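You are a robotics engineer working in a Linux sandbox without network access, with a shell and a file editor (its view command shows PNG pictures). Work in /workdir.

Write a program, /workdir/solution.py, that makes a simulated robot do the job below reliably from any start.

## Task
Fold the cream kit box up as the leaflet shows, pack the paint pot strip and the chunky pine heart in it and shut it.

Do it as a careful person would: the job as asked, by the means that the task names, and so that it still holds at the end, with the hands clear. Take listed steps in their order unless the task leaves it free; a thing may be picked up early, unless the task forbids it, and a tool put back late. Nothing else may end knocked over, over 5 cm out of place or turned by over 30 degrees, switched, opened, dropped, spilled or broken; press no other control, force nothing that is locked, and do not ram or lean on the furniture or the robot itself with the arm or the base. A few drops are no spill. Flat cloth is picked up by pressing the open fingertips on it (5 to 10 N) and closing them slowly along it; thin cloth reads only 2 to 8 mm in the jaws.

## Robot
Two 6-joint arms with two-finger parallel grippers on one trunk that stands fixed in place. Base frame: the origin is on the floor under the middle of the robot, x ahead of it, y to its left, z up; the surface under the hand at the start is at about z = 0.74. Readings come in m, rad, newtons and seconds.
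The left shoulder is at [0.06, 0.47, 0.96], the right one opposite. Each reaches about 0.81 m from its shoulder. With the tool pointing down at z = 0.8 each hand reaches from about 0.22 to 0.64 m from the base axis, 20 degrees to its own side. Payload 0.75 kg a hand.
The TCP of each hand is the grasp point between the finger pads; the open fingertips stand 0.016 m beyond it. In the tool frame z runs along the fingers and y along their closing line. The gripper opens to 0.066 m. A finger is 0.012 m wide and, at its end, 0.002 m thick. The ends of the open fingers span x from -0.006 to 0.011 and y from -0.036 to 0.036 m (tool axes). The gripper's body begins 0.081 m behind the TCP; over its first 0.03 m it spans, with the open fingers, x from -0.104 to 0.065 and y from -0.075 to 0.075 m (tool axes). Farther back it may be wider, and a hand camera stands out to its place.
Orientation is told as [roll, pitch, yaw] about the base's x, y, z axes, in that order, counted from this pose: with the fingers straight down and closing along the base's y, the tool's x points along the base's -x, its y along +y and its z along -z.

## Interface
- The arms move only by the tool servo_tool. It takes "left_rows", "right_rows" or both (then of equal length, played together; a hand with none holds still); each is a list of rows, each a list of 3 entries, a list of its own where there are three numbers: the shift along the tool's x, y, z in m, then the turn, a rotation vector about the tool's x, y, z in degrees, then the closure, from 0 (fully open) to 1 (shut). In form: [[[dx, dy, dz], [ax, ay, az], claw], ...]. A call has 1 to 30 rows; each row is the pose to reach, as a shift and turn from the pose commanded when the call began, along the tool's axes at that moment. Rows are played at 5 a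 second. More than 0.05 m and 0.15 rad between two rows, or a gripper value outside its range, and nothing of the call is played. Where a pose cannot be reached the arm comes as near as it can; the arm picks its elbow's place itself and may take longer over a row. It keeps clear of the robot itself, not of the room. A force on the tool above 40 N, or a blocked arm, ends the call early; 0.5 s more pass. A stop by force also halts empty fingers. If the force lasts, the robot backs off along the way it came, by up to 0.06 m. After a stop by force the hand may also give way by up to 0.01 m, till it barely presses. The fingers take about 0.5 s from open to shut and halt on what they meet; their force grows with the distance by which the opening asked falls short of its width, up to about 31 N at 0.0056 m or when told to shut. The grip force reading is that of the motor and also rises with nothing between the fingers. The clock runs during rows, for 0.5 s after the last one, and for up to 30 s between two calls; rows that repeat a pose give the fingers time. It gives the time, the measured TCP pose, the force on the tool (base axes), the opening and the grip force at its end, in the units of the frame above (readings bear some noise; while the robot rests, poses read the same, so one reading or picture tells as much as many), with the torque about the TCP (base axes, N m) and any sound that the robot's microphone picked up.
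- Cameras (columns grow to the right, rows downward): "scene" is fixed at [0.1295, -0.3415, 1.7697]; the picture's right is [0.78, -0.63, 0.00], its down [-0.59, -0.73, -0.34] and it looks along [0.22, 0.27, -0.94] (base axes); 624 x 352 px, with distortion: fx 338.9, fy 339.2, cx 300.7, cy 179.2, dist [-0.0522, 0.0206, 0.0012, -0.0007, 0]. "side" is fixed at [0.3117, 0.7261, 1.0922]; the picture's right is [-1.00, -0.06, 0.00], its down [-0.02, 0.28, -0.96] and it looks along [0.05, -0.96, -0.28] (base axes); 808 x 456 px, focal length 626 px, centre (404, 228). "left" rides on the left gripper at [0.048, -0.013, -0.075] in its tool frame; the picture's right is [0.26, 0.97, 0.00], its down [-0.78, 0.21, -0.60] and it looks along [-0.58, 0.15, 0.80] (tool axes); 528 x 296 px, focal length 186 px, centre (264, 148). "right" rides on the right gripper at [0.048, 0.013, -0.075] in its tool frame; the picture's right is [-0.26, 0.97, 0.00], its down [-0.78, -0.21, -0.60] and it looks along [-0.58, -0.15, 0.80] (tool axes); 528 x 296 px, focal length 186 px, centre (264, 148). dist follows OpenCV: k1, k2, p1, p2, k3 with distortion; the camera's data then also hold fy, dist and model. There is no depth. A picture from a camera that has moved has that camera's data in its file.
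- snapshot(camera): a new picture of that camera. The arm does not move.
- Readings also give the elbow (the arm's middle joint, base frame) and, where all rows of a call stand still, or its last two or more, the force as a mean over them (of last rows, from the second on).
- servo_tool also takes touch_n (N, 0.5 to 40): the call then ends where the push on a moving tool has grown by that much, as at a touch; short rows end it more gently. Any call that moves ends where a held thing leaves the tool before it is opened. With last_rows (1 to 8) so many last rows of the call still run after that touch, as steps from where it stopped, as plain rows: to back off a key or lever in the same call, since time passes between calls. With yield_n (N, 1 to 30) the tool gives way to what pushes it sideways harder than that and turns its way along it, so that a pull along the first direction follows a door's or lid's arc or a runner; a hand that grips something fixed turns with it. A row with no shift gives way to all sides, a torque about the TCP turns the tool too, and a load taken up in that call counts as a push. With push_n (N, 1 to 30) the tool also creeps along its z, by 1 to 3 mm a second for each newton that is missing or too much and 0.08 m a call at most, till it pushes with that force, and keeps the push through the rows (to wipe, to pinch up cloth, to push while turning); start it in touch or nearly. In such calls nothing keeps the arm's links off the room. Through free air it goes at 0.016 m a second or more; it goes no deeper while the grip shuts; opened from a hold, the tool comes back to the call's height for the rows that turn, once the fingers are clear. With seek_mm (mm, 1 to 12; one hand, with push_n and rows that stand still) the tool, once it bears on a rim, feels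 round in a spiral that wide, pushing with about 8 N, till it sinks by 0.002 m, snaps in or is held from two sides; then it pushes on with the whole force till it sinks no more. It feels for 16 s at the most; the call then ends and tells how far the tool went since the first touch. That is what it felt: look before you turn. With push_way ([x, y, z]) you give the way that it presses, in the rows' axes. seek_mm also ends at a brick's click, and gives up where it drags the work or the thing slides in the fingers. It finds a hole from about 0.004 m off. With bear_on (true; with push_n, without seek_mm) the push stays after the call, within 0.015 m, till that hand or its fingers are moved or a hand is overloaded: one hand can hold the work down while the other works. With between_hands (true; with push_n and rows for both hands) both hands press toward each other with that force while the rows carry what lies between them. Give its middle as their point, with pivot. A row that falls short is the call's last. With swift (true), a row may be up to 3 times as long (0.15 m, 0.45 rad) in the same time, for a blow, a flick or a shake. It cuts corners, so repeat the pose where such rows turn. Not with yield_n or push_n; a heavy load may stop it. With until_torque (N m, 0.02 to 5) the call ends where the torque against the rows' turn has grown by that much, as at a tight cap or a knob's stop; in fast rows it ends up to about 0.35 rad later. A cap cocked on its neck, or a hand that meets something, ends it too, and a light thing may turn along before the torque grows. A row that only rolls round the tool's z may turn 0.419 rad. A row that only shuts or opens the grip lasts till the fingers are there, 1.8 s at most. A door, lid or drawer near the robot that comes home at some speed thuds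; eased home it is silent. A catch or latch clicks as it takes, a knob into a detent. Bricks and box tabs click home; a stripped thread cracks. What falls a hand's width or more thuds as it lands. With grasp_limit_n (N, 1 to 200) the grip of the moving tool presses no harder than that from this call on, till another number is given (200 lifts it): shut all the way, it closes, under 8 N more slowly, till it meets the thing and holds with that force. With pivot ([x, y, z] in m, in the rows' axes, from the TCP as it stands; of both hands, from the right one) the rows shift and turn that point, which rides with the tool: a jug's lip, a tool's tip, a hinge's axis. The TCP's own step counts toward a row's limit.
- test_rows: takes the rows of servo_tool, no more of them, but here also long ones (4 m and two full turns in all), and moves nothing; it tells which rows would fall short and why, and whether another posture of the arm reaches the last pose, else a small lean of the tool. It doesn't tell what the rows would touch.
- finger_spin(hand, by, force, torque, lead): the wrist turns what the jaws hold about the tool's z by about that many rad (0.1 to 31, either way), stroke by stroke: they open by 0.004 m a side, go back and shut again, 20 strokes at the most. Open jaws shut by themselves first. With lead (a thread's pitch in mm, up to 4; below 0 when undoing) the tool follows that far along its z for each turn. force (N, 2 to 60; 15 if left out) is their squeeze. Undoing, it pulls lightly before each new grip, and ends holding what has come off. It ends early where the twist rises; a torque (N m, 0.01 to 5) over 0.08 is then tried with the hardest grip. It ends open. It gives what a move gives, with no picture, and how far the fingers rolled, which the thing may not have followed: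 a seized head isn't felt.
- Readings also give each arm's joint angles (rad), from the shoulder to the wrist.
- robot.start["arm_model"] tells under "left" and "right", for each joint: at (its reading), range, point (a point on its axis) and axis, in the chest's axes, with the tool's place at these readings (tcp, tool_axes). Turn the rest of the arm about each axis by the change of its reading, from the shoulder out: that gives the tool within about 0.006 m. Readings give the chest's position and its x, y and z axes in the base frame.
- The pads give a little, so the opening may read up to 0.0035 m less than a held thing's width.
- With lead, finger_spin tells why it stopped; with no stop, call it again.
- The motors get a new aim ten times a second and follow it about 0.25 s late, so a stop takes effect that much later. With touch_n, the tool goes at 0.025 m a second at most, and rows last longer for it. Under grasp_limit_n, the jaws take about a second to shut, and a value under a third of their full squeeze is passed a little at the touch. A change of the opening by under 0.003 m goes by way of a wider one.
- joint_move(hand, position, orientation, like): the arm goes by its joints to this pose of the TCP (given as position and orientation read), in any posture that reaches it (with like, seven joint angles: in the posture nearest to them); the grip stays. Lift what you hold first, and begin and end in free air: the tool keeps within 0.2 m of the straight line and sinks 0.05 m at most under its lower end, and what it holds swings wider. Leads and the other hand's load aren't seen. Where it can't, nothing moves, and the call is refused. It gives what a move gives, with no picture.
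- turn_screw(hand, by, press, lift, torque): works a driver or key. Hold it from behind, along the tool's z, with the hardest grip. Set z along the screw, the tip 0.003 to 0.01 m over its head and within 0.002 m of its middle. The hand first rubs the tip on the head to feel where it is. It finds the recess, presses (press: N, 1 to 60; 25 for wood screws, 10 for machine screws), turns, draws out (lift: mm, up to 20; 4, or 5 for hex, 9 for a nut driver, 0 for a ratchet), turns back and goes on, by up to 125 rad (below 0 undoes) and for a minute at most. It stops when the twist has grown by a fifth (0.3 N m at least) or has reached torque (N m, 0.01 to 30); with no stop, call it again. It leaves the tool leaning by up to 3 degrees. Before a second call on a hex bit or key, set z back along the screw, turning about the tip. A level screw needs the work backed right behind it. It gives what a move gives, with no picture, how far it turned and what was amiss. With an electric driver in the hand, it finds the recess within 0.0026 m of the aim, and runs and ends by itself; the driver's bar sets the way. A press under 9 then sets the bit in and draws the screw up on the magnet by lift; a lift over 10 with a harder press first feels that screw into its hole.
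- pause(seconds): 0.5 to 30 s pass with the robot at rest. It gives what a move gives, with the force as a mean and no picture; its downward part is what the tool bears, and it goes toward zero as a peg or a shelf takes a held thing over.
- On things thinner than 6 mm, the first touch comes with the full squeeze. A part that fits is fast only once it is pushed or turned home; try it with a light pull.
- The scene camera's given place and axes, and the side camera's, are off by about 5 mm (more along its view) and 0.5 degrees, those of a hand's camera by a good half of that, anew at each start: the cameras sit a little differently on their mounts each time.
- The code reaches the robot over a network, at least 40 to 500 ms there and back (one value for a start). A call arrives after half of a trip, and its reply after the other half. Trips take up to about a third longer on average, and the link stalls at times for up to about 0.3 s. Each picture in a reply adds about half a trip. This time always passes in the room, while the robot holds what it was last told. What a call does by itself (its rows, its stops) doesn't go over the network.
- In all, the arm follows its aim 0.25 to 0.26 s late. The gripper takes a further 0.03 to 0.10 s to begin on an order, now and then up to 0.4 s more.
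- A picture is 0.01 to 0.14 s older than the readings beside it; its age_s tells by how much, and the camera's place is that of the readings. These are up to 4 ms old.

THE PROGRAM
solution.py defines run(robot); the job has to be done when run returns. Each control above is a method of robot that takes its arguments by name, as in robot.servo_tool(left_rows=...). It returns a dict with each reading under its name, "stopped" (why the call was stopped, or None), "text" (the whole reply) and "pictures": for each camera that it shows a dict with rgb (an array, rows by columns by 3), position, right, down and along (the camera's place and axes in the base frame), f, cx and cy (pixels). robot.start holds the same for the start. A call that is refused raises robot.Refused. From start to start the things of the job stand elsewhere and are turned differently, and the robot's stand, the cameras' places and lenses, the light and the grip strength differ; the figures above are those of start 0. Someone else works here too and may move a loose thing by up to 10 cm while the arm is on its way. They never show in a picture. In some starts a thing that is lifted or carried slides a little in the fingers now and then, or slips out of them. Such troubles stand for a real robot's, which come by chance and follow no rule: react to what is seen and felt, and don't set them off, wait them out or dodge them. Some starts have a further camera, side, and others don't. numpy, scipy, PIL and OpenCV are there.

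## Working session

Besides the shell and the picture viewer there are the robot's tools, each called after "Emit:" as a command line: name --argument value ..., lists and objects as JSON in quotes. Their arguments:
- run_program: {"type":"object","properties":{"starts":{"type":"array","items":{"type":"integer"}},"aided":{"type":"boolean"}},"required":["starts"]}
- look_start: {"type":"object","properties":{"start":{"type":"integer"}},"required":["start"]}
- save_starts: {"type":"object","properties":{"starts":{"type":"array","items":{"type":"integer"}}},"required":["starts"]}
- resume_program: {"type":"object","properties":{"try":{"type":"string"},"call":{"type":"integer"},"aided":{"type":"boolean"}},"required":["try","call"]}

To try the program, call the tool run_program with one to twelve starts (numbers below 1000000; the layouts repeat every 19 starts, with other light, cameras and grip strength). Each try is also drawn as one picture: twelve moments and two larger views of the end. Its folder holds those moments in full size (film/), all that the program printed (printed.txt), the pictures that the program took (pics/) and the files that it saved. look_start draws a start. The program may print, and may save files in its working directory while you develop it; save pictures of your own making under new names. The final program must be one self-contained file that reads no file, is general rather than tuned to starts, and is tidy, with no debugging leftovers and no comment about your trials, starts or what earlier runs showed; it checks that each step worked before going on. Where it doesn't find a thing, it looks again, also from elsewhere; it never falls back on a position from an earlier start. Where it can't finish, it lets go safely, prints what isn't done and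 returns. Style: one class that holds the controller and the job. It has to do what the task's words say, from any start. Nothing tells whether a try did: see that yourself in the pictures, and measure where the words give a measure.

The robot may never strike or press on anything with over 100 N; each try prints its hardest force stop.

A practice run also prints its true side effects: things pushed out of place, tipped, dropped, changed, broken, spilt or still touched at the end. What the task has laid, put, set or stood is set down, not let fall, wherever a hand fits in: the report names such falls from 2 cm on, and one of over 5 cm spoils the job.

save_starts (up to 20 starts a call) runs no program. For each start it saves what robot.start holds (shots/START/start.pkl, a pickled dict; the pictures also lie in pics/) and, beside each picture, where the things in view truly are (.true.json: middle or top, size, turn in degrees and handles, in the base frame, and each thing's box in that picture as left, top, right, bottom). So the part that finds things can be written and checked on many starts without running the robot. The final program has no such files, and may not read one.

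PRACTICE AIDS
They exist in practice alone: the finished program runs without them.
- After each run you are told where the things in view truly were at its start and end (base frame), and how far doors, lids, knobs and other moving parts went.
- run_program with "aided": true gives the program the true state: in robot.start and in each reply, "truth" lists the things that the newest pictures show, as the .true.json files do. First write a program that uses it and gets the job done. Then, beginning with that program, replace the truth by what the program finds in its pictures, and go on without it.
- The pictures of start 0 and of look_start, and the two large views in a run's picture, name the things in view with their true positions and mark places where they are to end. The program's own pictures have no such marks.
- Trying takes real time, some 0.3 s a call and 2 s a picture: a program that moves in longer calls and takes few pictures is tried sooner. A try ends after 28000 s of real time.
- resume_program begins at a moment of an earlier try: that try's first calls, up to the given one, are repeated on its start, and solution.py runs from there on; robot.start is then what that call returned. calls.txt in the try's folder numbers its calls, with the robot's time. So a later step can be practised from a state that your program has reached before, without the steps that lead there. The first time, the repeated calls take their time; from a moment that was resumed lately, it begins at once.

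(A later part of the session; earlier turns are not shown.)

Emit:
run_program --starts '[112,113,114,115,116,117,118,127,130,131,132,134]' --aided true

```text
start 112: the program ran to its end; ended at 1382 s after 646 calls; force stops 0; side effects: none; picture: runs/095_start112/film.png
truly, at the start (base frame, m): cream kit box middle [0.37, -0.332, 0.741], turned -166.0 degrees; paint pot strip middle [0.339, 0.101, 0.752], turned -161.0 degrees; cream kit box inside top [0.37, -0.334, 0.742], turned -166.0 degrees; chunky pine heart middle [0.369, 0.026, 0.75], turned 178.0 degrees; cream kit box right side middle [0.27, -0.357, 0.741], turned to -0.0 degrees (shut 90.0, open 0.0); cream kit box inner wall middle [0.331, -0.172, 0.741], turned to -0.0 degrees (shut 90.0, open 0.0); cream kit box front wall middle [0.344, -0.228, 0.741], turned to -0.0 degrees (shut 90.0, open 0.0); cream kit box right front ear middle [0.245, -0.253, 0.741], turned to -0.0 degrees (shut 90.0, open 0.0); cream kit box wall top middle [0.337, -0.2, 0.741], turned to -0.0 degrees (shut 90.0, open 0.0); cream kit box back wall middle [0.395, -0.436, 0.741], turned to -0.0 degrees (shut 90.0, open 0.0); cream kit box left side middle [0.469, -0.308, 0.741], turned to -0.0 degrees (shut 90.0, open 0.0); cream kit box right back ear middle [0.295, -0.46, 0.741], turned to 0.0 degrees (shut 90.0, open 0.0); cream kit box left front ear middle [0.444, -0.204, 0.741], turned to -0.0 degrees (shut 90.0, open 0.0); cream kit box left back ear middle [0.494, -0.411, 0.741], turned to 0.0 degrees (shut 90.0, open 0.0); cream kit box lid middle [0.419, -0.536, 0.741], turned to 0.0 degrees (shut 90.0, open 0.0); cream kit box right lid wing middle [0.33, -0.561, 0.741], turned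 to 0.0 degrees (shut 90.0, open 0.0)
truly, at the end (base frame, m): cream kit box middle [0.35, -0.02, 0.741], turned 179.0 degrees; paint pot strip middle [0.349, -0.049, 0.754], turned -1.0 degrees; cream kit box inside top [0.35, -0.022, 0.742], turned 179.0 degrees; chunky pine heart middle [0.356, 0.001, 0.752], turned 134.0 degrees; cream kit box back wall middle [0.348, -0.102, 0.768], turned to 87.7 degrees (shut 90.0, open 0.0); cream kit box right back ear middle [0.301, -0.098, 0.768], turned to 89.5 degrees (shut 90.0, open 0.0); cream kit box left back ear middle [0.396, -0.099, 0.768], turned to 89.7 degrees (shut 90.0, open 0.0); cream kit box wall top middle [0.351, 0.058, 0.794], turned to 81.7 degrees (shut 90.0, open 0.0); cream kit box front wall middle [0.351, 0.06, 0.768], turned to 89.5 degrees (shut 90.0, open 0.0); blue sock middle [0.599, 0.29, 0.744], its own corners (two of the hem, then the upper outer ends) [[0.458, 0.327, 0.745], [0.591, 0.224, 0.745], [0.751, 0.297, 0.746], [0.724, 0.347, 0.747]], the middle of its top edge [0.571, 0.295, 0.741], 100% lying open; cream kit box inner wall middle [0.351, 0.054, 0.769], turned to 97.5 degrees (shut 90.0, open 0.0); cream kit box lid flap middle [0.351, 0.05, 0.77], turned to 87.0 degrees (shut 90.0, open 0.0); cream kit box left front ear middle [0.398, 0.057, 0.768], turned to 89.6 degrees (shut 90.0, open 0.0); cream kit box lid middle [0.35, -0.027, 0.793], turned to 92.8 degrees (shut 90.0, open 0.0); kit box leaflet middle [0.681, -0.234, 0.873], turned -85.0 degrees; cream kit box right lid wing middle [0.278, -0.022, 0.773], turned to 90.3 degrees (shut 90.0, open 0.0)
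truly, parts that move: cream kit box right side turns from 90 (shut) to 0 (open) degrees: -0 at the start, -0 to 148.6 on the way, 89.3 at the end; cream kit box inner wall turns from 90 (shut) to 0 (open) degrees: -0 at the start, -0.1 to 149.4 on the way, 97.5 at the end; cream kit box front wall turns from 90 (shut) to 0 (open) degrees: -0 at the start, -0.2 to 90.5 on the way, 89.5 at the end; cream kit box right front ear turns from 90 (shut) to 0 (open) degrees: -0 at the start, -29.3 to 162.7 on the way, 89.6 at the end; cream kit box wall top turns from 90 (shut) to 0 (open) degrees: -0 at the start, -0.6 to 84.5 on the way, 81.7 at the end; cream kit box back wall turns from 90 (shut) to 0 (open) degrees: -0 at the start, -4.6 to 88 on the way, 87.7 at the end; cream kit box left side turns from 90 (shut) to 0 (open) degrees: -0 at the start, -0 to 149.7 on the way, 89.3 at the end; cream kit box right back ear turns from 90 (shut) to 0 (open) degrees: 0 at the start, -29.3 to 162.5 on the way, 89.5 at the end

start 113: the program ran to its end; ended at 1196 s after 626 calls; force stops 1, the hardest at 40 N; side effects: none; picture: runs/095_start113/film.png
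truly, at the start (base frame, m): cream kit box middle [0.36, -0.172, 0.741], turned 164.0 degrees; paint pot strip middle [0.356, 0.31, 0.752], turned -130.0 degrees; cream kit box inside top [0.359, -0.173, 0.742], turned 164.0 degrees; chunky pine heart middle [0.413, 0.193, 0.75], turned -155.0 degrees; cream kit box left side middle [0.459, -0.2, 0.741], turned to -0.0 degrees (shut 90.0, open 0.0); cream kit box front wall middle [0.388, -0.069, 0.741], turned to -0.0 degrees (shut 90.0, open 0.0); cream kit box left front ear middle [0.487, -0.096, 0.741], turned to -0.0 degrees (shut 90.0, open 0.0); cream kit box back wall middle [0.331, -0.275, 0.741], turned to -0.0 degrees (shut 90.0, open 0.0); cream kit box wall top middle [0.396, -0.041, 0.741], turned to -0.0 degrees (shut 90.0, open 0.0); cream kit box right side middle [0.261, -0.145, 0.741], turned to -0.0 degrees (shut 90.0, open 0.0); cream kit box left back ear middle [0.43, -0.302, 0.741], turned to 0.0 degrees (shut 90.0, open 0.0); cream kit box inner wall middle [0.404, -0.013, 0.741], turned to -0.0 degrees (shut 90.0, open 0.0); cream kit box right front ear middle [0.29, -0.042, 0.741], turned to -0.0 degrees (shut 90.0, open 0.0); cream kit box right back ear middle [0.233, -0.247, 0.741], turned to 0.0 degrees (shut 90.0, open 0.0); kit box leaflet middle [0.651, -0.178, 0.873], turned -91.0 degrees; cream kit box lid middle [0.304, -0.374, 0.741], turned to 0.0 degrees (shut 90.0, open 0.0)
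truly, at the end (base frame, m): cream kit box middle [0.356, -0.021, 0.741], turned 179.0 degrees; paint pot strip middle [0.356, -0.05, 0.754], turned 178.0 degrees; cream kit box inside top [0.356, -0.022, 0.742], turned 179.0 degrees; chunky pine heart middle [0.346, 0.008, 0.752], turned -49.0 degrees; cream kit box back wall middle [0.355, -0.103, 0.768], turned to 87.7 degrees (shut 90.0, open 0.0); cream kit box right back ear middle [0.307, -0.098, 0.767], turned to 89.5 degrees (shut 90.0, open 0.0); blue sock middle [0.599, 0.44, 0.744], its own corners (two of the hem, then the upper outer ends) [[0.458, 0.477, 0.745], [0.591, 0.374, 0.745], [0.751, 0.447, 0.746], [0.724, 0.497, 0.747]], the middle of its top edge [0.571, 0.445, 0.741], 100% lying open; cream kit box left back ear middle [0.402, -0.1, 0.768], turned to 89.5 degrees (shut 90.0, open 0.0); blue sock middle [0.599, 0.345, 0.744], its own corners (two of the hem, then the upper outer ends) [[0.458, 0.382, 0.745], [0.591, 0.279, 0.745], [0.751, 0.352, 0.746], [0.724, 0.402, 0.747]], the middle of its top edge [0.571, 0.35, 0.741], 100% lying open; cream kit box wall top middle [0.358, 0.057, 0.794], turned to 88.6 degrees (shut 90.0, open 0.0); cream kit box right front ear middle [0.311, 0.058, 0.767], turned to 89.6 degrees (shut 90.0, open 0.0); cream kit box front wall middle [0.358, 0.06, 0.768], turned to 89.5 degrees (shut 90.0, open 0.0); cream kit box inner wall middle [0.358, 0.054, 0.768], turned to 90.7 degrees (shut 90.0, open 0.0); cream kit box lid flap middle [0.357, 0.05, 0.768], turned to 86.1 degrees (shut 90.0, open 0.0); cream kit box left front ear middle [0.405, 0.056, 0.768], turned to 89.6 degrees (shut 90.0, open 0.0); tea towel middle [0.607, -0.6, 0.761], its own corners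 [[0.72, -0.511, 0.754], [0.717, -0.597, 0.75], [0.511, -0.693, 0.741], [0.638, -0.559, 0.786]], 21% lying open
truly, parts that move: cream kit box left side turns from 90 (shut) to 0 (open) degrees: -0 at the start, -0 to 151.8 on the way, 89.4 at the end; cream kit box front wall turns from 90 (shut) to 0 (open) degrees: -0 at the start, -0.4 to 90.5 on the way, 89.5 at the end; cream kit box left front ear turns from 90 (shut) to 0 (open) degrees: -0 at the start, -42.7 to 161.3 on the way, 89.6 at the end; cream kit box back wall turns from 90 (shut) to 0 (open) degrees: -0 at the start, -3.5 to 89.4 on the way, 87.7 at the end; cream kit box wall top turns from 90 (shut) to 0 (open) degrees: -0 at the start, -0.5 to 89.9 on the way, 88.6 at the end; cream kit box right side turns from 90 (shut) to 0 (open) degrees: -0 at the start, -0 to 150.1 on the way, 89.8 at the end; cream kit box left back ear turns from 90 (shut) to 0 (open) degrees: 0 at the start, -42.6 to 163.4 on the way, 89.5 at the end; cream kit box inner wall turns from 90 (shut) to 0 (open) degrees: -0 at the start, -0.1 to 147.2 on the way, 90.7 at the end

start 114: the program ran to its end; ended at 1320 s after 716 calls; force stops 0; side effects: none; picture: runs/095_start114/film.png
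truly, at the start (base frame, m): cream kit box middle [0.438, -0.236, 0.741], turned 143.0 degrees; paint pot strip middle [0.532, 0.144, 0.752], turned 20.0 degrees; cream kit box inside top [0.437, -0.237, 0.742], turned 143.0 degrees; chunky pine heart middle [0.381, 0.161, 0.75], turned -122.0 degrees; cream kit box right side middle [0.356, -0.174, 0.741], turned to -0.0 degrees (shut 90.0, open 0.0); cream kit box right back ear middle [0.292, -0.259, 0.741], turned to 0.0 degrees (shut 90.0, open 0.0); cream kit box back wall middle [0.374, -0.321, 0.741], turned to -0.0 degrees (shut 90.0, open 0.0); cream kit box right front ear middle [0.421, -0.089, 0.741], turned to -0.0 degrees (shut 90.0, open 0.0); cream kit box front wall middle [0.503, -0.151, 0.741], turned to -0.0 degrees (shut 90.0, open 0.0); cream kit box right lid wing middle [0.236, -0.35, 0.741], turned to 0.0 degrees (shut 90.0, open 0.0); cream kit box left side middle [0.52, -0.298, 0.741], turned to -0.0 degrees (shut 90.0, open 0.0); cream kit box lid middle [0.312, -0.403, 0.741], turned to 0.0 degrees (shut 90.0, open 0.0); cream kit box left back ear middle [0.456, -0.383, 0.741], turned to 0.0 degrees (shut 90.0, open 0.0); cream kit box wall top middle [0.52, -0.127, 0.741], turned to -0.0 degrees (shut 90.0, open 0.0); cream kit box inner wall middle [0.538, -0.104, 0.741], turned to -0.0 degrees (shut 90.0, open 0.0); cream kit box left front ear middle [0.584, -0.212, 0.741], turned to -0.0 degrees (shut 90.0, open 0.0)
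truly, at the end (base frame, m): cream kit box middle [0.351, -0.018, 0.741], turned 179.0 degrees; paint pot strip middle [0.35, -0.046, 0.754], turned -1.0 degrees; cream kit box inside top [0.351, -0.019, 0.742], turned 179.0 degrees; chunky pine heart middle [0.342, 0.004, 0.752], turned -133.0 degrees; cream kit box back wall middle [0.349, -0.099, 0.768], turned to 87.7 degrees (shut 90.0, open 0.0); cream kit box right back ear middle [0.301, -0.095, 0.768], turned to 89.5 degrees (shut 90.0, open 0.0); cream kit box left back ear middle [0.397, -0.096, 0.768], turned to 89.5 degrees (shut 90.0, open 0.0); cream kit box wall top middle [0.352, 0.06, 0.794], turned to 92.4 degrees (shut 90.0, open 0.0); cream kit box right front ear middle [0.305, 0.061, 0.768], turned to 89.6 degrees (shut 90.0, open 0.0); cream kit box front wall middle [0.352, 0.063, 0.768], turned to 89.5 degrees (shut 90.0, open 0.0); cream kit box inner wall middle [0.352, 0.057, 0.768], turned to 86.8 degrees (shut 90.0, open 0.0); cream kit box lid flap middle [0.352, 0.053, 0.769], turned to 86.6 degrees (shut 90.0, open 0.0); cream kit box left front ear middle [0.399, 0.059, 0.768], turned to 89.6 degrees (shut 90.0, open 0.0); cream kit box lid middle [0.351, -0.024, 0.792], turned to 93.2 degrees (shut 90.0, open 0.0); cream kit box right lid wing middle [0.278, -0.019, 0.772], turned to 88.8 degrees (shut 90.0, open 0.0); blue sock middle [0.649, 0.39, 0.744], its own corners (two of the hem, then the upper outer ends) [[0.508, 0.428, 0.745], [0.641, 0.325, 0.745], [0.801, 0.397, 0.746], [0.774, 0.448, 0.747]], the middle of its top edge [0.621, 0.395, 0.741], 100% lying open
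truly, parts that move: cream kit box right side turns from 90 (shut) to 0 (open) degrees: -0 at the start, -0 to 148.5 on the way, 89.5 at the end; cream kit box right back ear turns from 90 (shut) to 0 (open) degrees: 0 at the start, -28.6 to 162 on the way, 89.5 at the end; cream kit box back wall turns from 90 (shut) to 0 (open) degrees: -0 at the start, -5.6 to 87.7 on the way, 87.7 at the end; cream kit box right front ear turns from 90 (shut) to 0 (open) degrees: -0 at the start, -28.7 to 162 on the way, 89.6 at the end; cream kit box front wall turns from 90 (shut) to 0 (open) degrees: -0 at the start, -0.2 to 90.5 on the way, 89.5 at the end; cream kit box right lid wing turns from 90 (shut) to 0 (open) degrees: 0 at the start, -0.4 to 155.2 on the way, 88.8 at the end; cream kit box left side turns from 90 (shut) to 0 (open) degrees: -0 at the start, -0 to 148.5 on the way, 89.5 at the end; cream kit box lid turns from 90 (shut) to 0 (open) degrees: 0 at the start, -0.7 to 103.4 on the way, 93.2 at the end

start 115: the program ran to its end; ended at 1232 s after 644 calls; force stops 0; side effects: none; picture: runs/095_start115/film.png
truly, at the start (base frame, m): cream kit box middle [0.461, -0.173, 0.741], turned 147.0 degrees; paint pot strip middle [0.435, 0.224, 0.752], turned -66.0 degrees; cream kit box inside top [0.46, -0.175, 0.742], turned 147.0 degrees; chunky pine heart middle [0.452, 0.081, 0.75], turned -28.0 degrees; cream kit box back wall middle [0.403, -0.263, 0.741], turned to -0.0 degrees (shut 90.0, open 0.0); cream kit box right back ear middle [0.318, -0.207, 0.741], turned to 0.0 degrees (shut 90.0, open 0.0); cream kit box right side middle [0.375, -0.118, 0.741], turned to -0.0 degrees (shut 90.0, open 0.0); cream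 kit box lid middle [0.348, -0.35, 0.741], turned to 0.0 degrees (shut 90.0, open 0.0); cream kit box left back ear middle [0.49, -0.318, 0.741], turned to 0.0 degrees (shut 90.0, open 0.0); cream kit box right lid wing middle [0.268, -0.302, 0.741], turned to 0.0 degrees (shut 90.0, open 0.0); cream kit box left side middle [0.547, -0.229, 0.741], turned to -0.0 degrees (shut 90.0, open 0.0); cream kit box left lid wing middle [0.424, -0.403, 0.741], turned to 0.0 degrees (shut 90.0, open 0.0); cream kit box front wall middle [0.519, -0.083, 0.741], turned to -0.0 degrees (shut 90.0, open 0.0); cream kit box right front ear middle [0.433, -0.028, 0.741], turned to -0.0 degrees (shut 90.0, open 0.0); cream kit box wall top middle [0.535, -0.059, 0.741], turned to -0.0 degrees (shut 90.0, open 0.0); cream kit box left front ear middle [0.605, -0.139, 0.741], turned to -0.0 degrees (shut 90.0, open 0.0)
truly, at the end (base frame, m): cream kit box middle [0.348, -0.019, 0.741], turned 178.0 degrees; paint pot strip middle [0.344, -0.047, 0.754], turned 178.0 degrees; cream kit box inside top [0.348, -0.02, 0.742], turned 178.0 degrees; chunky pine heart middle [0.353, 0.007, 0.752], turned 44.0 degrees; cream kit box back wall middle [0.345, -0.101, 0.768], turned to 87.7 degrees (shut 90.0, open 0.0); cream kit box right back ear middle [0.298, -0.095, 0.767], turned to 89.5 degrees (shut 90.0, open 0.0); cream kit box left back ear middle [0.393, -0.099, 0.768], turned to 89.5 degrees (shut 90.0, open 0.0); cream kit box wall top middle [0.35, 0.059, 0.794], turned to 92.8 degrees (shut 90.0, open 0.0); cream kit box right front ear middle [0.304, 0.061, 0.767], turned to 89.6 degrees (shut 90.0, open 0.0); cream kit box front wall middle [0.351, 0.062, 0.768], turned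 to 89.5 degrees (shut 90.0, open 0.0); cream kit box inner wall middle [0.35, 0.056, 0.768], turned to 86.4 degrees (shut 90.0, open 0.0); cream kit box lid flap middle [0.35, 0.052, 0.767], turned to 85.8 degrees (shut 90.0, open 0.0); cream kit box left front ear middle [0.398, 0.057, 0.768], turned to 89.6 degrees (shut 90.0, open 0.0); cream kit box lid middle [0.348, -0.025, 0.791], turned to 94.0 degrees (shut 90.0, open 0.0); blue sock middle [0.649, 0.39, 0.744], its own corners (two of the hem, then the upper outer ends) [[0.508, 0.427, 0.745], [0.641, 0.324, 0.745], [0.801, 0.397, 0.746], [0.774, 0.447, 0.747]], the middle of its top edge [0.621, 0.395, 0.741], 100% lying open; cream kit box right lid wing middle [0.275, -0.02, 0.771], turned to 89.8 degrees (shut 90.0, open 0.0)
truly, parts that move: cream kit box back wall turns from 90 (shut) to 0 (open) degrees: -0 at the start, -4.5 to 88 on the way, 87.7 at the end; cream kit box right back ear turns from 90 (shut) to 0 (open) degrees: 0 at the start, -45.9 to 162.2 on the way, 89.5 at the end; cream kit box right side turns from 90 (shut) to 0 (open) degrees: -0 at the start, -0 to 152.5 on the way, 90.5 at the end; cream kit box lid turns from 90 (shut) to 0 (open) degrees: 0 at the start, -0.8 to 104.7 on the way, 94 at the end; cream kit box left back ear turns from 90 (shut) to 0 (open) degrees: 0 at the start, -30 to 162.3 on the way, 89.5 at the end; cream kit box right lid wing turns from 90 (shut) to 0 (open) degrees: 0 at the start, -0.1 to 155.5 on the way, 89.8 at the end; cream kit box left side turns from 90 (shut) to 0 (open) degrees: -0 at the start, -0 to 151.1 on the way, 89.7 at the end; cream kit box left lid wing turns from 90 (shut) to 0 (open) degrees: 0 at the start, 0 to 155.5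 on the way, 88.6 at the end

start 116: the program ran to its end; ended at 1274 s after 584 calls; force stops 0; side effects: none; picture: runs/095_start116/film.png
truly, at the start (base frame, m): cream kit box middle [0.345, -0.096, 0.741], turned 169.0 degrees; paint pot strip middle [0.331, 0.303, 0.752], turned -65.0 degrees; cream kit box inside top [0.345, -0.098, 0.742], turned 169.0 degrees; chunky pine heart middle [0.503, 0.197, 0.75], turned -62.0 degrees; cream kit box inner wall middle [0.377, 0.065, 0.741], turned to -0.0 degrees (shut 90.0, open 0.0); cream kit box left side middle [0.446, -0.116, 0.741], turned to -0.0 degrees (shut 90.0, open 0.0); cream kit box back wall middle [0.324, -0.201, 0.741], turned to -0.0 degrees (shut 90.0, open 0.0); cream kit box left back ear middle [0.425, -0.221, 0.741], turned to 0.0 degrees (shut 90.0, open 0.0); cream kit box wall top middle [0.372, 0.037, 0.741], turned to -0.0 degrees (shut 90.0, open 0.0); cream kit box front wall middle [0.366, 0.009, 0.741], turned to -0.0 degrees (shut 90.0, open 0.0); cream kit box right front ear middle [0.265, 0.028, 0.741], turned to -0.0 degrees (shut 90.0, open 0.0); cream kit box right side middle [0.244, -0.076, 0.741], turned to -0.0 degrees (shut 90.0, open 0.0); cream kit box right back ear middle [0.224, -0.181, 0.741], turned to 0.0 degrees (shut 90.0, open 0.0); cream kit box left front ear middle [0.466, -0.011, 0.741], turned to -0.0 degrees (shut 90.0, open 0.0); cream kit box lid middle [0.305, -0.302, 0.741], turned to 0.0 degrees (shut 90.0, open 0.0); cream kit box left lid wing middle [0.395, -0.323, 0.741], turned to 0.0 degrees (shut 90.0, open 0.0)
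truly, at the end (base frame, m): cream kit box middle [0.347, -0.024, 0.741], turned 178.0 degrees; paint pot strip middle [0.342, -0.053, 0.754], turned 178.0 degrees; cream kit box inside top [0.347, -0.025, 0.742], turned 178.0 degrees; chunky pine heart middle [0.352, -0.007, 0.752], turned 132.0 degrees; cream kit box back wall middle [0.345, -0.106, 0.768], turned to 87.7 degrees (shut 90.0, open 0.0); cream kit box right back ear middle [0.297, -0.101, 0.767], turned to 89.5 degrees (shut 90.0, open 0.0); cream kit box left back ear middle [0.393, -0.103, 0.768], turned to 89.5 degrees (shut 90.0, open 0.0); blue sock middle [0.599, 0.445, 0.744], its own corners (two of the hem, then the upper outer ends) [[0.458, 0.482, 0.745], [0.591, 0.379, 0.745], [0.751, 0.452, 0.746], [0.724, 0.502, 0.747]], the middle of its top edge [0.571, 0.45, 0.741], 100% lying open; tea towel middle [0.607, -0.5, 0.761], its own corners [[0.72, -0.411, 0.754], [0.717, -0.497, 0.75], [0.511, -0.593, 0.741], [0.638, -0.459, 0.786]], 21% lying open; cream kit box wall top middle [0.349, 0.054, 0.794], turned to 92.8 degrees (shut 90.0, open 0.0); cream kit box right front ear middle [0.302, 0.055, 0.767], turned to 89.6 degrees (shut 90.0, open 0.0); cream kit box front wall middle [0.349, 0.057, 0.768], turned to 89.5 degrees (shut 90.0, open 0.0); cream kit box inner wall middle [0.349, 0.051, 0.768], turned to 86.4 degrees (shut 90.0, open 0.0); blue sock middle [0.599, 0.54, 0.744], its own corners (two of the hem, then the upper outer ends) [[0.458, 0.577, 0.745], [0.591, 0.474, 0.745], [0.751, 0.547, 0.746], [0.724, 0.597, 0.747]], the middle of its top edge [0.571, 0.545, 0.741], 100% lying open; cream kit box lid flap middle [0.349, 0.047, 0.769], turned to 86.5 degrees (shut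 90.0, open 0.0); cream kit box left front ear middle [0.396, 0.053, 0.768], turned to 89.6 degrees (shut 90.0, open 0.0)
truly, parts that move: cream kit box inner wall turns from 90 (shut) to 0 (open) degrees: -0 at the start, -0.2 to 134.2 on the way, 86.4 at the end; cream kit box left side turns from 90 (shut) to 0 (open) degrees: -0 at the start, -0 to 149.7 on the way, 89.6 at the end; cream kit box back wall turns from 90 (shut) to 0 (open) degrees: -0 at the start, -4.5 to 89 on the way, 87.7 at the end; cream kit box left back ear turns from 90 (shut) to 0 (open) degrees: 0 at the start, -33.6 to 164 on the way, 89.5 at the end; cream kit box wall top turns from 90 (shut) to 0 (open) degrees: -0 at the start, -0 to 95.3 on the way, 92.8 at the end; cream kit box front wall turns from 90 (shut) to 0 (open) degrees: -0 at the start, -1.1 to 90.5 on the way, 89.5 at the end; cream kit box right front ear turns from 90 (shut) to 0 (open) degrees: -0 at the start, -40.3 to 162.4 on the way, 89.6 at the end; cream kit box right side turns from 90 (shut) to 0 (open) degrees: -0 at the start, -0 to 151.1 on the way, 90.1 at the end

start 117: the program ran to its end; ended at 1063 s after 544 calls; force stops 0; side effects: none; picture: runs/095_start117/film.png
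truly, at the start (base frame, m): cream kit box middle [0.311, -0.225, 0.741], turned 156.0 degrees; paint pot strip middle [0.315, 0.099, 0.752], turned -149.0 degrees; cream kit box inside top [0.31, -0.227, 0.742], turned 156.0 degrees; chunky pine heart middle [0.576, -0.069, 0.75], turned -84.0 degrees; cream kit box left back ear middle [0.361, -0.364, 0.741], turned to 0.0 degrees (shut 90.0, open 0.0); cream kit box left side middle [0.404, -0.267, 0.741], turned to -0.0 degrees (shut 90.0, open 0.0); cream kit box back wall middle [0.267, -0.323, 0.741], turned to -0.0 degrees (shut 90.0, open 0.0); cream kit box left lid wing middle [0.309, -0.458, 0.741], turned to 0.0 degrees (shut 90.0, open 0.0); cream kit box lid middle [0.226, -0.417, 0.741], turned to 0.0 degrees (shut 90.0, open 0.0); cream kit box left front ear middle [0.448, -0.169, 0.741], turned to -0.0 degrees (shut 90.0, open 0.0); cream kit box right back ear middle [0.174, -0.281, 0.741], turned to 0.0 degrees (shut 90.0, open 0.0); cream kit box front wall middle [0.354, -0.127, 0.741], turned to -0.0 degrees (shut 90.0, open 0.0); cream kit box right side middle [0.217, -0.184, 0.741], turned to -0.0 degrees (shut 90.0, open 0.0); kit box leaflet middle [0.643, -0.439, 0.873], turned -72.0 degrees; cream kit box wall top middle [0.366, -0.101, 0.741], turned to -0.0 degrees (shut 90.0, open 0.0); cream kit box lid flap middle [0.186, -0.507, 0.741], turned to 0.0 degrees (shut 90.0, open 0.0)
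truly, at the end (base frame, m): cream kit box middle [0.311, -0.225, 0.741], turned 156.0 degrees; paint pot strip middle [0.307, 0.18, 0.752], turned -179.0 degrees; cream kit box inside top [0.31, -0.227, 0.742], turned 156.0 degrees; chunky pine heart middle [0.576, -0.069, 0.75], turned -84.0 degrees; cream kit box left lid wing middle [0.309, -0.458, 0.741], turned to 0.0 degrees (shut 90.0, open 0.0); cream kit box lid middle [0.226, -0.417, 0.741], turned to 0.0 degrees (shut 90.0, open 0.0); cream kit box left back ear middle [0.361, -0.364, 0.741], turned to 0.0 degrees (shut 90.0, open 0.0); cream kit box back wall middle [0.267, -0.323, 0.741], turned to -0.0 degrees (shut 90.0, open 0.0); blue sock middle [0.549, 0.145, 0.744], its own corners (two of the hem, then the upper outer ends) [[0.408, 0.182, 0.745], [0.541, 0.079, 0.745], [0.701, 0.152, 0.746], [0.674, 0.202, 0.747]], the middle of its top edge [0.521, 0.15, 0.741], 100% lying open; cream kit box inner wall middle [0.377, -0.075, 0.741], turned to -0.0 degrees (shut 90.0, open 0.0); blue sock middle [0.549, 0.24, 0.744], its own corners (two of the hem, then the upper outer ends) [[0.408, 0.277, 0.745], [0.541, 0.174, 0.745], [0.701, 0.247, 0.746], [0.674, 0.297, 0.747]], the middle of its top edge [0.521, 0.245, 0.741], 100% lying open; cream kit box right front ear middle [0.26, -0.086, 0.741], turned to -0.0 degrees (shut 90.0, open 0.0); cream kit box lid flap middle [0.186, -0.507, 0.741], turned to 0.0 degrees (shut 90.0, open 0.0); cream kit box right back ear middle [0.174, -0.281, 0.741], turned to 0.0 degrees (shut 90.0, open 0.0); cream kit box wall top middle [0.366, -0.101, 0.741], turned to -0.0 degrees (shut 90.0, open 0.0); cream kit box left side middle [0.404, -0.267, 0.741], turned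 to -0.0 degrees (shut 90.0, open 0.0)
truly, parts that move: cream kit box left back ear turns from 90 (shut) to 0 (open) degrees: 0 at the start, 0 to 0 on the way, 0 at the end; cream kit box left side turns from 90 (shut) to 0 (open) degrees: -0 at the start, -0 to -0 on the way, -0 at the end; cream kit box back wall turns from 90 (shut) to 0 (open) degrees: -0 at the start, -0 to -0 on the way, -0 at the end; cream kit box left lid wing turns from 90 (shut) to 0 (open) degrees: 0 at the start, 0 to 0 on the way, 0 at the end; cream kit box lid turns from 90 (shut) to 0 (open) degrees: 0 at the start, 0 to 0 on the way, 0 at the end; cream kit box left front ear turns from 90 (shut) to 0 (open) degrees: -0 at the start, -0 to -0 on the way, -0 at the end; cream kit box right back ear turns from 90 (shut) to 0 (open) degrees: 0 at the start, 0 to 0 on the way, 0 at the end; cream kit box front wall turns from 90 (shut) to 0 (open) degrees: -0 at the start, -0 to -0 on the way, -0 at the end

start 118: the program ran to its end; ended at 1240 s after 653 calls; force stops 0; side effects: none; picture: runs/095_start118/film.png
truly, at the start (base frame, m): cream kit box middle [0.368, -0.189, 0.741], turned 159.0 degrees; paint pot strip middle [0.448, 0.078, 0.752], turned -110.0 degrees; cream kit box inside top [0.367, -0.19, 0.742], turned 159.0 degrees; chunky pine heart middle [0.371, 0.137, 0.75], turned -1.0 degrees; cream kit box left back ear middle [0.426, -0.325, 0.741], turned to 0.0 degrees (shut 90.0, open 0.0); cream kit box left lid wing middle [0.378, -0.421, 0.741], turned to 0.0 degrees (shut 90.0, open 0.0); cream kit box left side middle [0.464, -0.226, 0.741], turned to -0.0 degrees (shut 90.0, open 0.0); cream kit box back wall middle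 [0.33, -0.289, 0.741], turned to -0.0 degrees (shut 90.0, open 0.0); cream kit box lid middle [0.293, -0.385, 0.741], turned to 0.0 degrees (shut 90.0, open 0.0); cream kit box right front ear middle [0.31, -0.053, 0.741], turned to -0.0 degrees (shut 90.0, open 0.0); cream kit box inner wall middle [0.427, -0.035, 0.741], turned to -0.0 degrees (shut 90.0, open 0.0); cream kit box wall top middle [0.417, -0.062, 0.741], turned to -0.0 degrees (shut 90.0, open 0.0); cream kit box right back ear middle [0.234, -0.252, 0.741], turned to 0.0 degrees (shut 90.0, open 0.0); cream kit box left front ear middle [0.502, -0.126, 0.741], turned to -0.0 degrees (shut 90.0, open 0.0); cream kit box front wall middle [0.406, -0.089, 0.741], turned to -0.0 degrees (shut 90.0, open 0.0); cream kit box lid flap middle [0.258, -0.476, 0.741], turned to 0.0 degrees (shut 90.0, open 0.0)
truly, at the end (base frame, m): cream kit box middle [0.34, -0.019, 0.741], turned 178.0 degrees; paint pot strip middle [0.335, -0.049, 0.754], turned -3.0 degrees; cream kit box inside top [0.339, -0.021, 0.742], turned 178.0 degrees; chunky pine heart middle [0.331, 0.005, 0.752], turned -138.0 degrees; cream kit box back wall middle [0.336, -0.101, 0.768], turned to 87.7 degrees (shut 90.0, open 0.0); cream kit box right back ear middle [0.289, -0.095, 0.767], turned to 89.5 degrees (shut 90.0, open 0.0); cream kit box left back ear middle [0.384, -0.099, 0.768], turned to 89.5 degrees (shut 90.0, open 0.0); cream kit box wall top middle [0.343, 0.059, 0.794], turned to 93.2 degrees (shut 90.0, open 0.0); blue sock middle [0.599, 0.34, 0.744], its own corners (two of the hem, then the upper outer ends) [[0.458, 0.377, 0.745], [0.591, 0.274, 0.745], [0.751, 0.347, 0.746], [0.724, 0.397, 0.747]], the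 middle of its top edge [0.571, 0.345, 0.741], 100% lying open; cream kit box right front ear middle [0.296, 0.06, 0.767], turned to 89.6 degrees (shut 90.0, open 0.0); cream kit box front wall middle [0.343, 0.061, 0.768], turned to 89.5 degrees (shut 90.0, open 0.0); cream kit box inner wall middle [0.343, 0.055, 0.768], turned to 86.1 degrees (shut 90.0, open 0.0); cream kit box lid flap middle [0.342, 0.051, 0.768], turned to 86.1 degrees (shut 90.0, open 0.0); cream kit box left front ear middle [0.39, 0.056, 0.768], turned to 89.6 degrees (shut 90.0, open 0.0); cream kit box lid middle [0.339, -0.026, 0.792], turned to 93.7 degrees (shut 90.0, open 0.0); blue sock middle [0.599, 0.245, 0.744], its own corners (two of the hem, then the upper outer ends) [[0.458, 0.282, 0.745], [0.591, 0.179, 0.745], [0.751, 0.252, 0.746], [0.724, 0.302, 0.747]], the middle of its top edge [0.571, 0.25, 0.741], 100% lying open
truly, parts that move: cream kit box left back ear turns from 90 (shut) to 0 (open) degrees: 0 at the start, -29.1 to 161.3 on the way, 89.5 at the end; cream kit box left lid wing turns from 90 (shut) to 0 (open) degrees: 0 at the start, 0 to 156.3 on the way, 88.6 at the end; cream kit box left side turns from 90 (shut) to 0 (open) degrees: -0 at the start, -0 to 149 on the way, 89.7 at the end; cream kit box back wall turns from 90 (shut) to 0 (open) degrees: -0 at the start, -5.1 to 87.7 on the way, 87.7 at the end; cream kit box lid turns from 90 (shut) to 0 (open) degrees: 0 at the start, -0.6 to 104.4 on the way, 93.7 at the end; cream kit box right front ear turns from 90 (shut) to 0 (open) degrees: -0 at the start, -46.8 to 160.9 on the way, 89.6 at the end; cream kit box inner wall turns from 90 (shut) to 0 (open) degrees: -0 at the start, -0.1 to 145.9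 on the way, 86.1 at the end; cream kit box wall top turns from 90 (shut) to 0 (open) degrees: -0 at the start, -0.8 to 95.8 on the way, 93.2 at the end

start 127: the program ran to its end; ended at 1290 s after 650 calls; force stops 0; side effects: none; picture: runs/095_start127/film.png
truly, at the start (base frame, m): cream kit box middle [0.297, -0.171, 0.741], turned -164.0 degrees; paint pot strip middle [0.331, 0.137, 0.752], turned -127.0 degrees; cream kit box inside top [0.297, -0.172, 0.742], turned -164.0 degrees; chunky pine heart middle [0.49, 0.011, 0.75], turned -56.0 degrees; cream kit box back wall middle [0.326, -0.274, 0.741], turned to -0.0 degrees (shut 90.0, open 0.0); cream kit box left back ear middle [0.424, -0.246, 0.741], turned to 0.0 degrees (shut 90.0, open 0.0); cream kit box left side middle [0.396, -0.143, 0.741], turned to -0.0 degrees (shut 90.0, open 0.0); kit box leaflet middle [0.584, -0.302, 0.873], turned -88.0 degrees; cream kit box inner wall middle [0.253, -0.012, 0.741], turned to -0.0 degrees (shut 90.0, open 0.0); cream kit box lid middle [0.353, -0.372, 0.741], turned to 0.0 degrees (shut 90.0, open 0.0); cream kit box left front ear middle [0.367, -0.04, 0.741], turned to -0.0 degrees (shut 90.0, open 0.0); cream kit box right side middle [0.198, -0.198, 0.741], turned to -0.0 degrees (shut 90.0, open 0.0); cream kit box wall top middle [0.261, -0.039, 0.741], turned to -0.0 degrees (shut 90.0, open 0.0); cream kit box left lid wing middle [0.443, -0.351, 0.741], turned to 0.0 degrees (shut 90.0, open 0.0); cream kit box right lid wing middle [0.265, -0.401, 0.741], turned to 0.0 degrees (shut 90.0, open 0.0); cream kit box front wall middle [0.268, -0.068, 0.741], turned to -0.0 degrees (shut 90.0, open 0.0)
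truly, at the end (base frame, m): cream kit box middle [0.346, -0.029, 0.741], turned 178.0 degrees; paint pot strip middle [0.338, -0.059, 0.754], turned -180.0 degrees; cream kit box inside top [0.346, -0.03, 0.742], turned 178.0 degrees; chunky pine heart middle [0.351, 0.002, 0.752], turned 44.0 degrees; kit box leaflet middle [0.586, -0.302, 0.873], turned -88.0 degrees; blue sock middle [0.549, 0.34, 0.744], its own corners (two of the hem, then the upper outer ends) [[0.408, 0.378, 0.745], [0.541, 0.275, 0.745], [0.701, 0.347, 0.746], [0.674, 0.398, 0.747]], the middle of its top edge [0.521, 0.345, 0.741], 100% lying open; cream kit box back wall middle [0.342, -0.11, 0.768], turned to 87.7 degrees (shut 90.0, open 0.0); cream kit box left back ear middle [0.39, -0.109, 0.768], turned to 89.5 degrees (shut 90.0, open 0.0); blue sock middle [0.549, 0.245, 0.744], its own corners (two of the hem, then the upper outer ends) [[0.408, 0.283, 0.745], [0.541, 0.18, 0.745], [0.701, 0.252, 0.746], [0.674, 0.303, 0.747]], the middle of its top edge [0.521, 0.25, 0.741], 100% lying open; cream kit box wall top middle [0.349, 0.049, 0.794], turned to 93.1 degrees (shut 90.0, open 0.0); cream kit box front wall middle [0.349, 0.052, 0.768], turned to 89.5 degrees (shut 90.0, open 0.0); cream kit box inner wall middle [0.349, 0.046, 0.768], turned to 86.1 degrees (shut 90.0, open 0.0); cream kit box lid middle [0.346, -0.035, 0.792], turned to 93.6 degrees (shut 90.0, open 0.0); cream kit box lid flap middle [0.349, 0.042, 0.768], turned to 86.2 degrees (shut 90.0, open 0.0); cream kit box left front ear middle [0.396, 0.047, 0.768], turned to 89.6 degrees (shut 90.0, open 0.0); cream kit box right lid wing middle [0.273, -0.029, 0.771], turned to 89.5 degrees (shut 90.0, open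 0.0)
truly, parts that move: cream kit box back wall turns from 90 (shut) to 0 (open) degrees: -0 at the start, -8.1 to 88.8 on the way, 87.7 at the end; cream kit box left back ear turns from 90 (shut) to 0 (open) degrees: 0 at the start, -23.8 to 164.6 on the way, 89.5 at the end; cream kit box left side turns from 90 (shut) to 0 (open) degrees: -0 at the start, -0 to 148.6 on the way, 89.6 at the end; cream kit box inner wall turns from 90 (shut) to 0 (open) degrees: -0 at the start, -0.2 to 143.4 on the way, 86.1 at the end; cream kit box lid turns from 90 (shut) to 0 (open) degrees: 0 at the start, -0.8 to 103.8 on the way, 93.6 at the end; cream kit box left front ear turns from 90 (shut) to 0 (open) degrees: -0 at the start, -23.5 to 160.5 on the way, 89.6 at the end; cream kit box right side turns from 90 (shut) to 0 (open) degrees: -0 at the start, -0 to 152.9 on the way, 91.2 at the end; cream kit box wall top turns from 90 (shut) to 0 (open) degrees: -0 at the start, -0.7 to 95.8 on the way, 93.1 at the end

start 130: the program ran to its end; ended at 1179 s after 643 calls; force stops 0; side effects: none; picture: runs/095_start130/film.png
truly, at the start (base frame, m): cream kit box middle [0.297, -0.129, 0.741], turned 171.0 degrees; paint pot strip middle [0.574, 0.194, 0.752], turned 130.0 degrees; cream kit box inside top [0.297, -0.131, 0.742], turned 171.0 degrees; chunky pine heart middle [0.32, 0.178, 0.75], turned -36.0 degrees; cream kit box front wall middle [0.314, -0.024, 0.741], turned to -0.0 degrees (shut 90.0, open 0.0); cream kit box wall top middle [0.318, 0.005, 0.741], turned to -0.0 degrees (shut 90.0, open 0.0); cream kit box right front ear middle [0.213, -0.008, 0.741], turned to -0.0 degrees (shut 90.0, open 0.0); cream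 kit box right side middle [0.196, -0.114, 0.741], turned to -0.0 degrees (shut 90.0, open 0.0); cream kit box inner wall middle [0.323, 0.033, 0.741], turned to -0.0 degrees (shut 90.0, open 0.0); cream kit box left front ear middle [0.415, -0.039, 0.741], turned to -0.0 degrees (shut 90.0, open 0.0); cream kit box left side middle [0.399, -0.145, 0.741], turned to -0.0 degrees (shut 90.0, open 0.0); cream kit box back wall middle [0.281, -0.235, 0.741], turned to -0.0 degrees (shut 90.0, open 0.0); cream kit box right back ear middle [0.18, -0.219, 0.741], turned to 0.0 degrees (shut 90.0, open 0.0); cream kit box left back ear middle [0.382, -0.25, 0.741], turned to 0.0 degrees (shut 90.0, open 0.0); cream kit box lid middle [0.265, -0.336, 0.741], turned to 0.0 degrees (shut 90.0, open 0.0); cream kit box right lid wing middle [0.173, -0.326, 0.741], turned to 0.0 degrees (shut 90.0, open 0.0)
truly, at the end (base frame, m): cream kit box middle [0.346, -0.022, 0.741], turned 177.0 degrees; paint pot strip middle [0.337, -0.051, 0.754], turned -1.0 degrees; cream kit box inside top [0.346, -0.024, 0.742], turned 177.0 degrees; chunky pine heart middle [0.337, 0.003, 0.752], turned -51.0 degrees; blue sock middle [0.549, 0.395, 0.744], its own corners (two of the hem, then the upper outer ends) [[0.408, 0.432, 0.745], [0.541, 0.329, 0.745], [0.701, 0.402, 0.746], [0.674, 0.452, 0.747]], the middle of its top edge [0.521, 0.4, 0.741], 100% lying open; blue sock middle [0.549, 0.49, 0.744], its own corners (two of the hem, then the upper outer ends) [[0.408, 0.527, 0.745], [0.541, 0.424, 0.745], [0.701, 0.497, 0.746], [0.674, 0.547, 0.747]], the middle of its top edge [0.521, 0.495, 0.741], 100% lying open; tea towel middle [0.557, -0.55, 0.761], its own corners [[0.67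, -0.461, 0.754], [0.667, -0.547, 0.75], [0.461, -0.643, 0.741], [0.588, -0.509, 0.786]], 21% lying open; cream kit box back wall middle [0.342, -0.104, 0.768], turned to 87.7 degrees (shut 90.0, open 0.0); cream kit box right back ear middle [0.294, -0.098, 0.768], turned to 89.5 degrees (shut 90.0, open 0.0); cream kit box left back ear middle [0.389, -0.102, 0.768], turned to 89.5 degrees (shut 90.0, open 0.0); cream kit box wall top middle [0.35, 0.056, 0.794], turned to 93.1 degrees (shut 90.0, open 0.0); cream kit box right front ear middle [0.302, 0.058, 0.768], turned to 89.6 degrees (shut 90.0, open 0.0); cream kit box front wall middle [0.35, 0.058, 0.768], turned to 89.5 degrees (shut 90.0, open 0.0); cream kit box inner wall middle [0.349, 0.052, 0.768], turned to 86.1 degrees (shut 90.0, open 0.0); cream kit box lid flap middle [0.349, 0.048, 0.769], turned to 86.4 degrees (shut 90.0, open 0.0); cream kit box lid middle [0.345, -0.029, 0.792], turned to 93.4 degrees (shut 90.0, open 0.0)
truly, parts that move: cream kit box front wall turns from 90 (shut) to 0 (open) degrees: -0 at the start, -1.2 to 90.5 on the way, 89.5 at the end; cream kit box wall top turns from 90 (shut) to 0 (open) degrees: -0 at the start, -1.1 to 95.5 on the way, 93.1 at the end; cream kit box right front ear turns from 90 (shut) to 0 (open) degrees: -0 at the start, -30.8 to 160 on the way, 89.6 at the end; cream kit box right side turns from 90 (shut) to 0 (open) degrees: -0 at the start, -0 to 148.9 on the way, 89.6 at the end; cream kit box inner wall turns from 90 (shut) to 0 (open) degrees: -0 at the start, -0.1 to 139.6 on the way, 86.1 at the end; cream kit box left front ear turns from 90 (shut) to 0 (open) degrees: -0 at the start, -21.1 to 160.5 on the way, 89.6 at the end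; cream kit box left side turns from 90 (shut) to 0 (open) degrees: -0 at the start, -0 to 145.2 on the way, 89.5 at the end; cream kit box back wall turns from 90 (shut) to 0 (open) degrees: -0 at the start, -5.9 to 87.7 on the way, 87.7 at the end

start 131: the program ran to its end; ended at 1254 s after 653 calls; force stops 0; side effects: none; picture: runs/095_start131/film.png
truly, at the start (base frame, m): cream kit box middle [0.37, -0.332, 0.741], turned -166.0 degrees; paint pot strip middle [0.339, 0.101, 0.752], turned -161.0 degrees; cream kit box inside top [0.37, -0.334, 0.742], turned -166.0 degrees; chunky pine heart middle [0.369, 0.026, 0.75], turned 178.0 degrees; cream kit box right back ear middle [0.295, -0.46, 0.741], turned to 0.0 degrees (shut 90.0, open 0.0); cream kit box inner wall middle [0.331, -0.172, 0.741], turned to -0.0 degrees (shut 90.0, open 0.0); cream kit box right side middle [0.27, -0.357, 0.741], turned to -0.0 degrees (shut 90.0, open 0.0); cream kit box back wall middle [0.395, -0.436, 0.741], turned to -0.0 degrees (shut 90.0, open 0.0); cream kit box wall top middle [0.337, -0.2, 0.741], turned to -0.0 degrees (shut 90.0, open 0.0); cream kit box right lid wing middle [0.33, -0.561, 0.741], turned to 0.0 degrees (shut 90.0, open 0.0); cream kit box front wall middle [0.344, -0.228, 0.741], turned to -0.0 degrees (shut 90.0, open 0.0); cream kit box lid middle [0.419, -0.536, 0.741], turned to 0.0 degrees (shut 90.0, open 0.0); cream kit box right front ear middle [0.245, -0.253, 0.741], turned to -0.0 degrees (shut 90.0, open 0.0); cream kit box left back ear middle [0.494, -0.411, 0.741], turned to 0.0 degrees (shut 90.0, open 0.0); cream kit box left front ear middle [0.444, -0.204, 0.741], turned to -0.0 degrees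 (shut 90.0, open 0.0); cream kit box left side middle [0.469, -0.308, 0.741], turned to -0.0 degrees (shut 90.0, open 0.0)
truly, at the end (base frame, m): cream kit box middle [0.355, -0.023, 0.741], turned 179.0 degrees; paint pot strip middle [0.35, -0.052, 0.754], turned -179.0 degrees; cream kit box inside top [0.355, -0.024, 0.742], turned 179.0 degrees; chunky pine heart middle [0.359, 0.004, 0.752], turned 48.0 degrees; cream kit box right back ear middle [0.306, -0.1, 0.768], turned to 89.5 degrees (shut 90.0, open 0.0); cream kit box back wall middle [0.354, -0.105, 0.768], turned to 87.7 degrees (shut 90.0, open 0.0); cream kit box left back ear middle [0.402, -0.101, 0.768], turned to 89.5 degrees (shut 90.0, open 0.0); cream kit box wall top middle [0.356, 0.055, 0.794], turned to 92.1 degrees (shut 90.0, open 0.0); blue sock middle [0.599, 0.29, 0.744], its own corners (two of the hem, then the upper outer ends) [[0.458, 0.327, 0.745], [0.591, 0.224, 0.745], [0.751, 0.297, 0.746], [0.724, 0.347, 0.747]], the middle of its top edge [0.571, 0.295, 0.741], 100% lying open; cream kit box right front ear middle [0.309, 0.056, 0.768], turned to 89.6 degrees (shut 90.0, open 0.0); cream kit box front wall middle [0.356, 0.058, 0.768], turned to 89.5 degrees (shut 90.0, open 0.0); cream kit box inner wall middle [0.356, 0.052, 0.768], turned to 87.1 degrees (shut 90.0, open 0.0); cream kit box lid flap middle [0.356, 0.048, 0.769], turned to 86.4 degrees (shut 90.0, open 0.0); cream kit box left front ear middle [0.403, 0.054, 0.768], turned to 89.6 degrees (shut 90.0, open 0.0); cream kit box lid middle [0.355, -0.029, 0.792], turned to 93.4 degrees (shut 90.0, open 0.0); cream kit box right lid wing middle [0.282, -0.025, 0.772], turned to 88.9 degrees (shut 90.0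, open 0.0)
truly, parts that move: cream kit box right back ear turns from 90 (shut) to 0 (open) degrees: 0 at the start, -33.8 to 161.6 on the way, 89.5 at the end; cream kit box inner wall turns from 90 (shut) to 0 (open) degrees: -0 at the start, -0.1 to 141.8 on the way, 87.1 at the end; cream kit box right side turns from 90 (shut) to 0 (open) degrees: -0 at the start, -0 to 149.7 on the way, 89.6 at the end; cream kit box back wall turns from 90 (shut) to 0 (open) degrees: -0 at the start, -6.3 to 88.1 on the way, 87.7 at the end; cream kit box wall top turns from 90 (shut) to 0 (open) degrees: -0 at the start, -0.4 to 94.8 on the way, 92.1 at the end; cream kit box right lid wing turns from 90 (shut) to 0 (open) degrees: 0 at the start, 0 to 155.4 on the way, 88.9 at the end; cream kit box front wall turns from 90 (shut) to 0 (open) degrees: -0 at the start, -0.2 to 90.5 on the way, 89.5 at the end; cream kit box lid turns from 90 (shut) to 0 (open) degrees: 0 at the start, -0.4 to 104.4 on the way, 93.4 at the end

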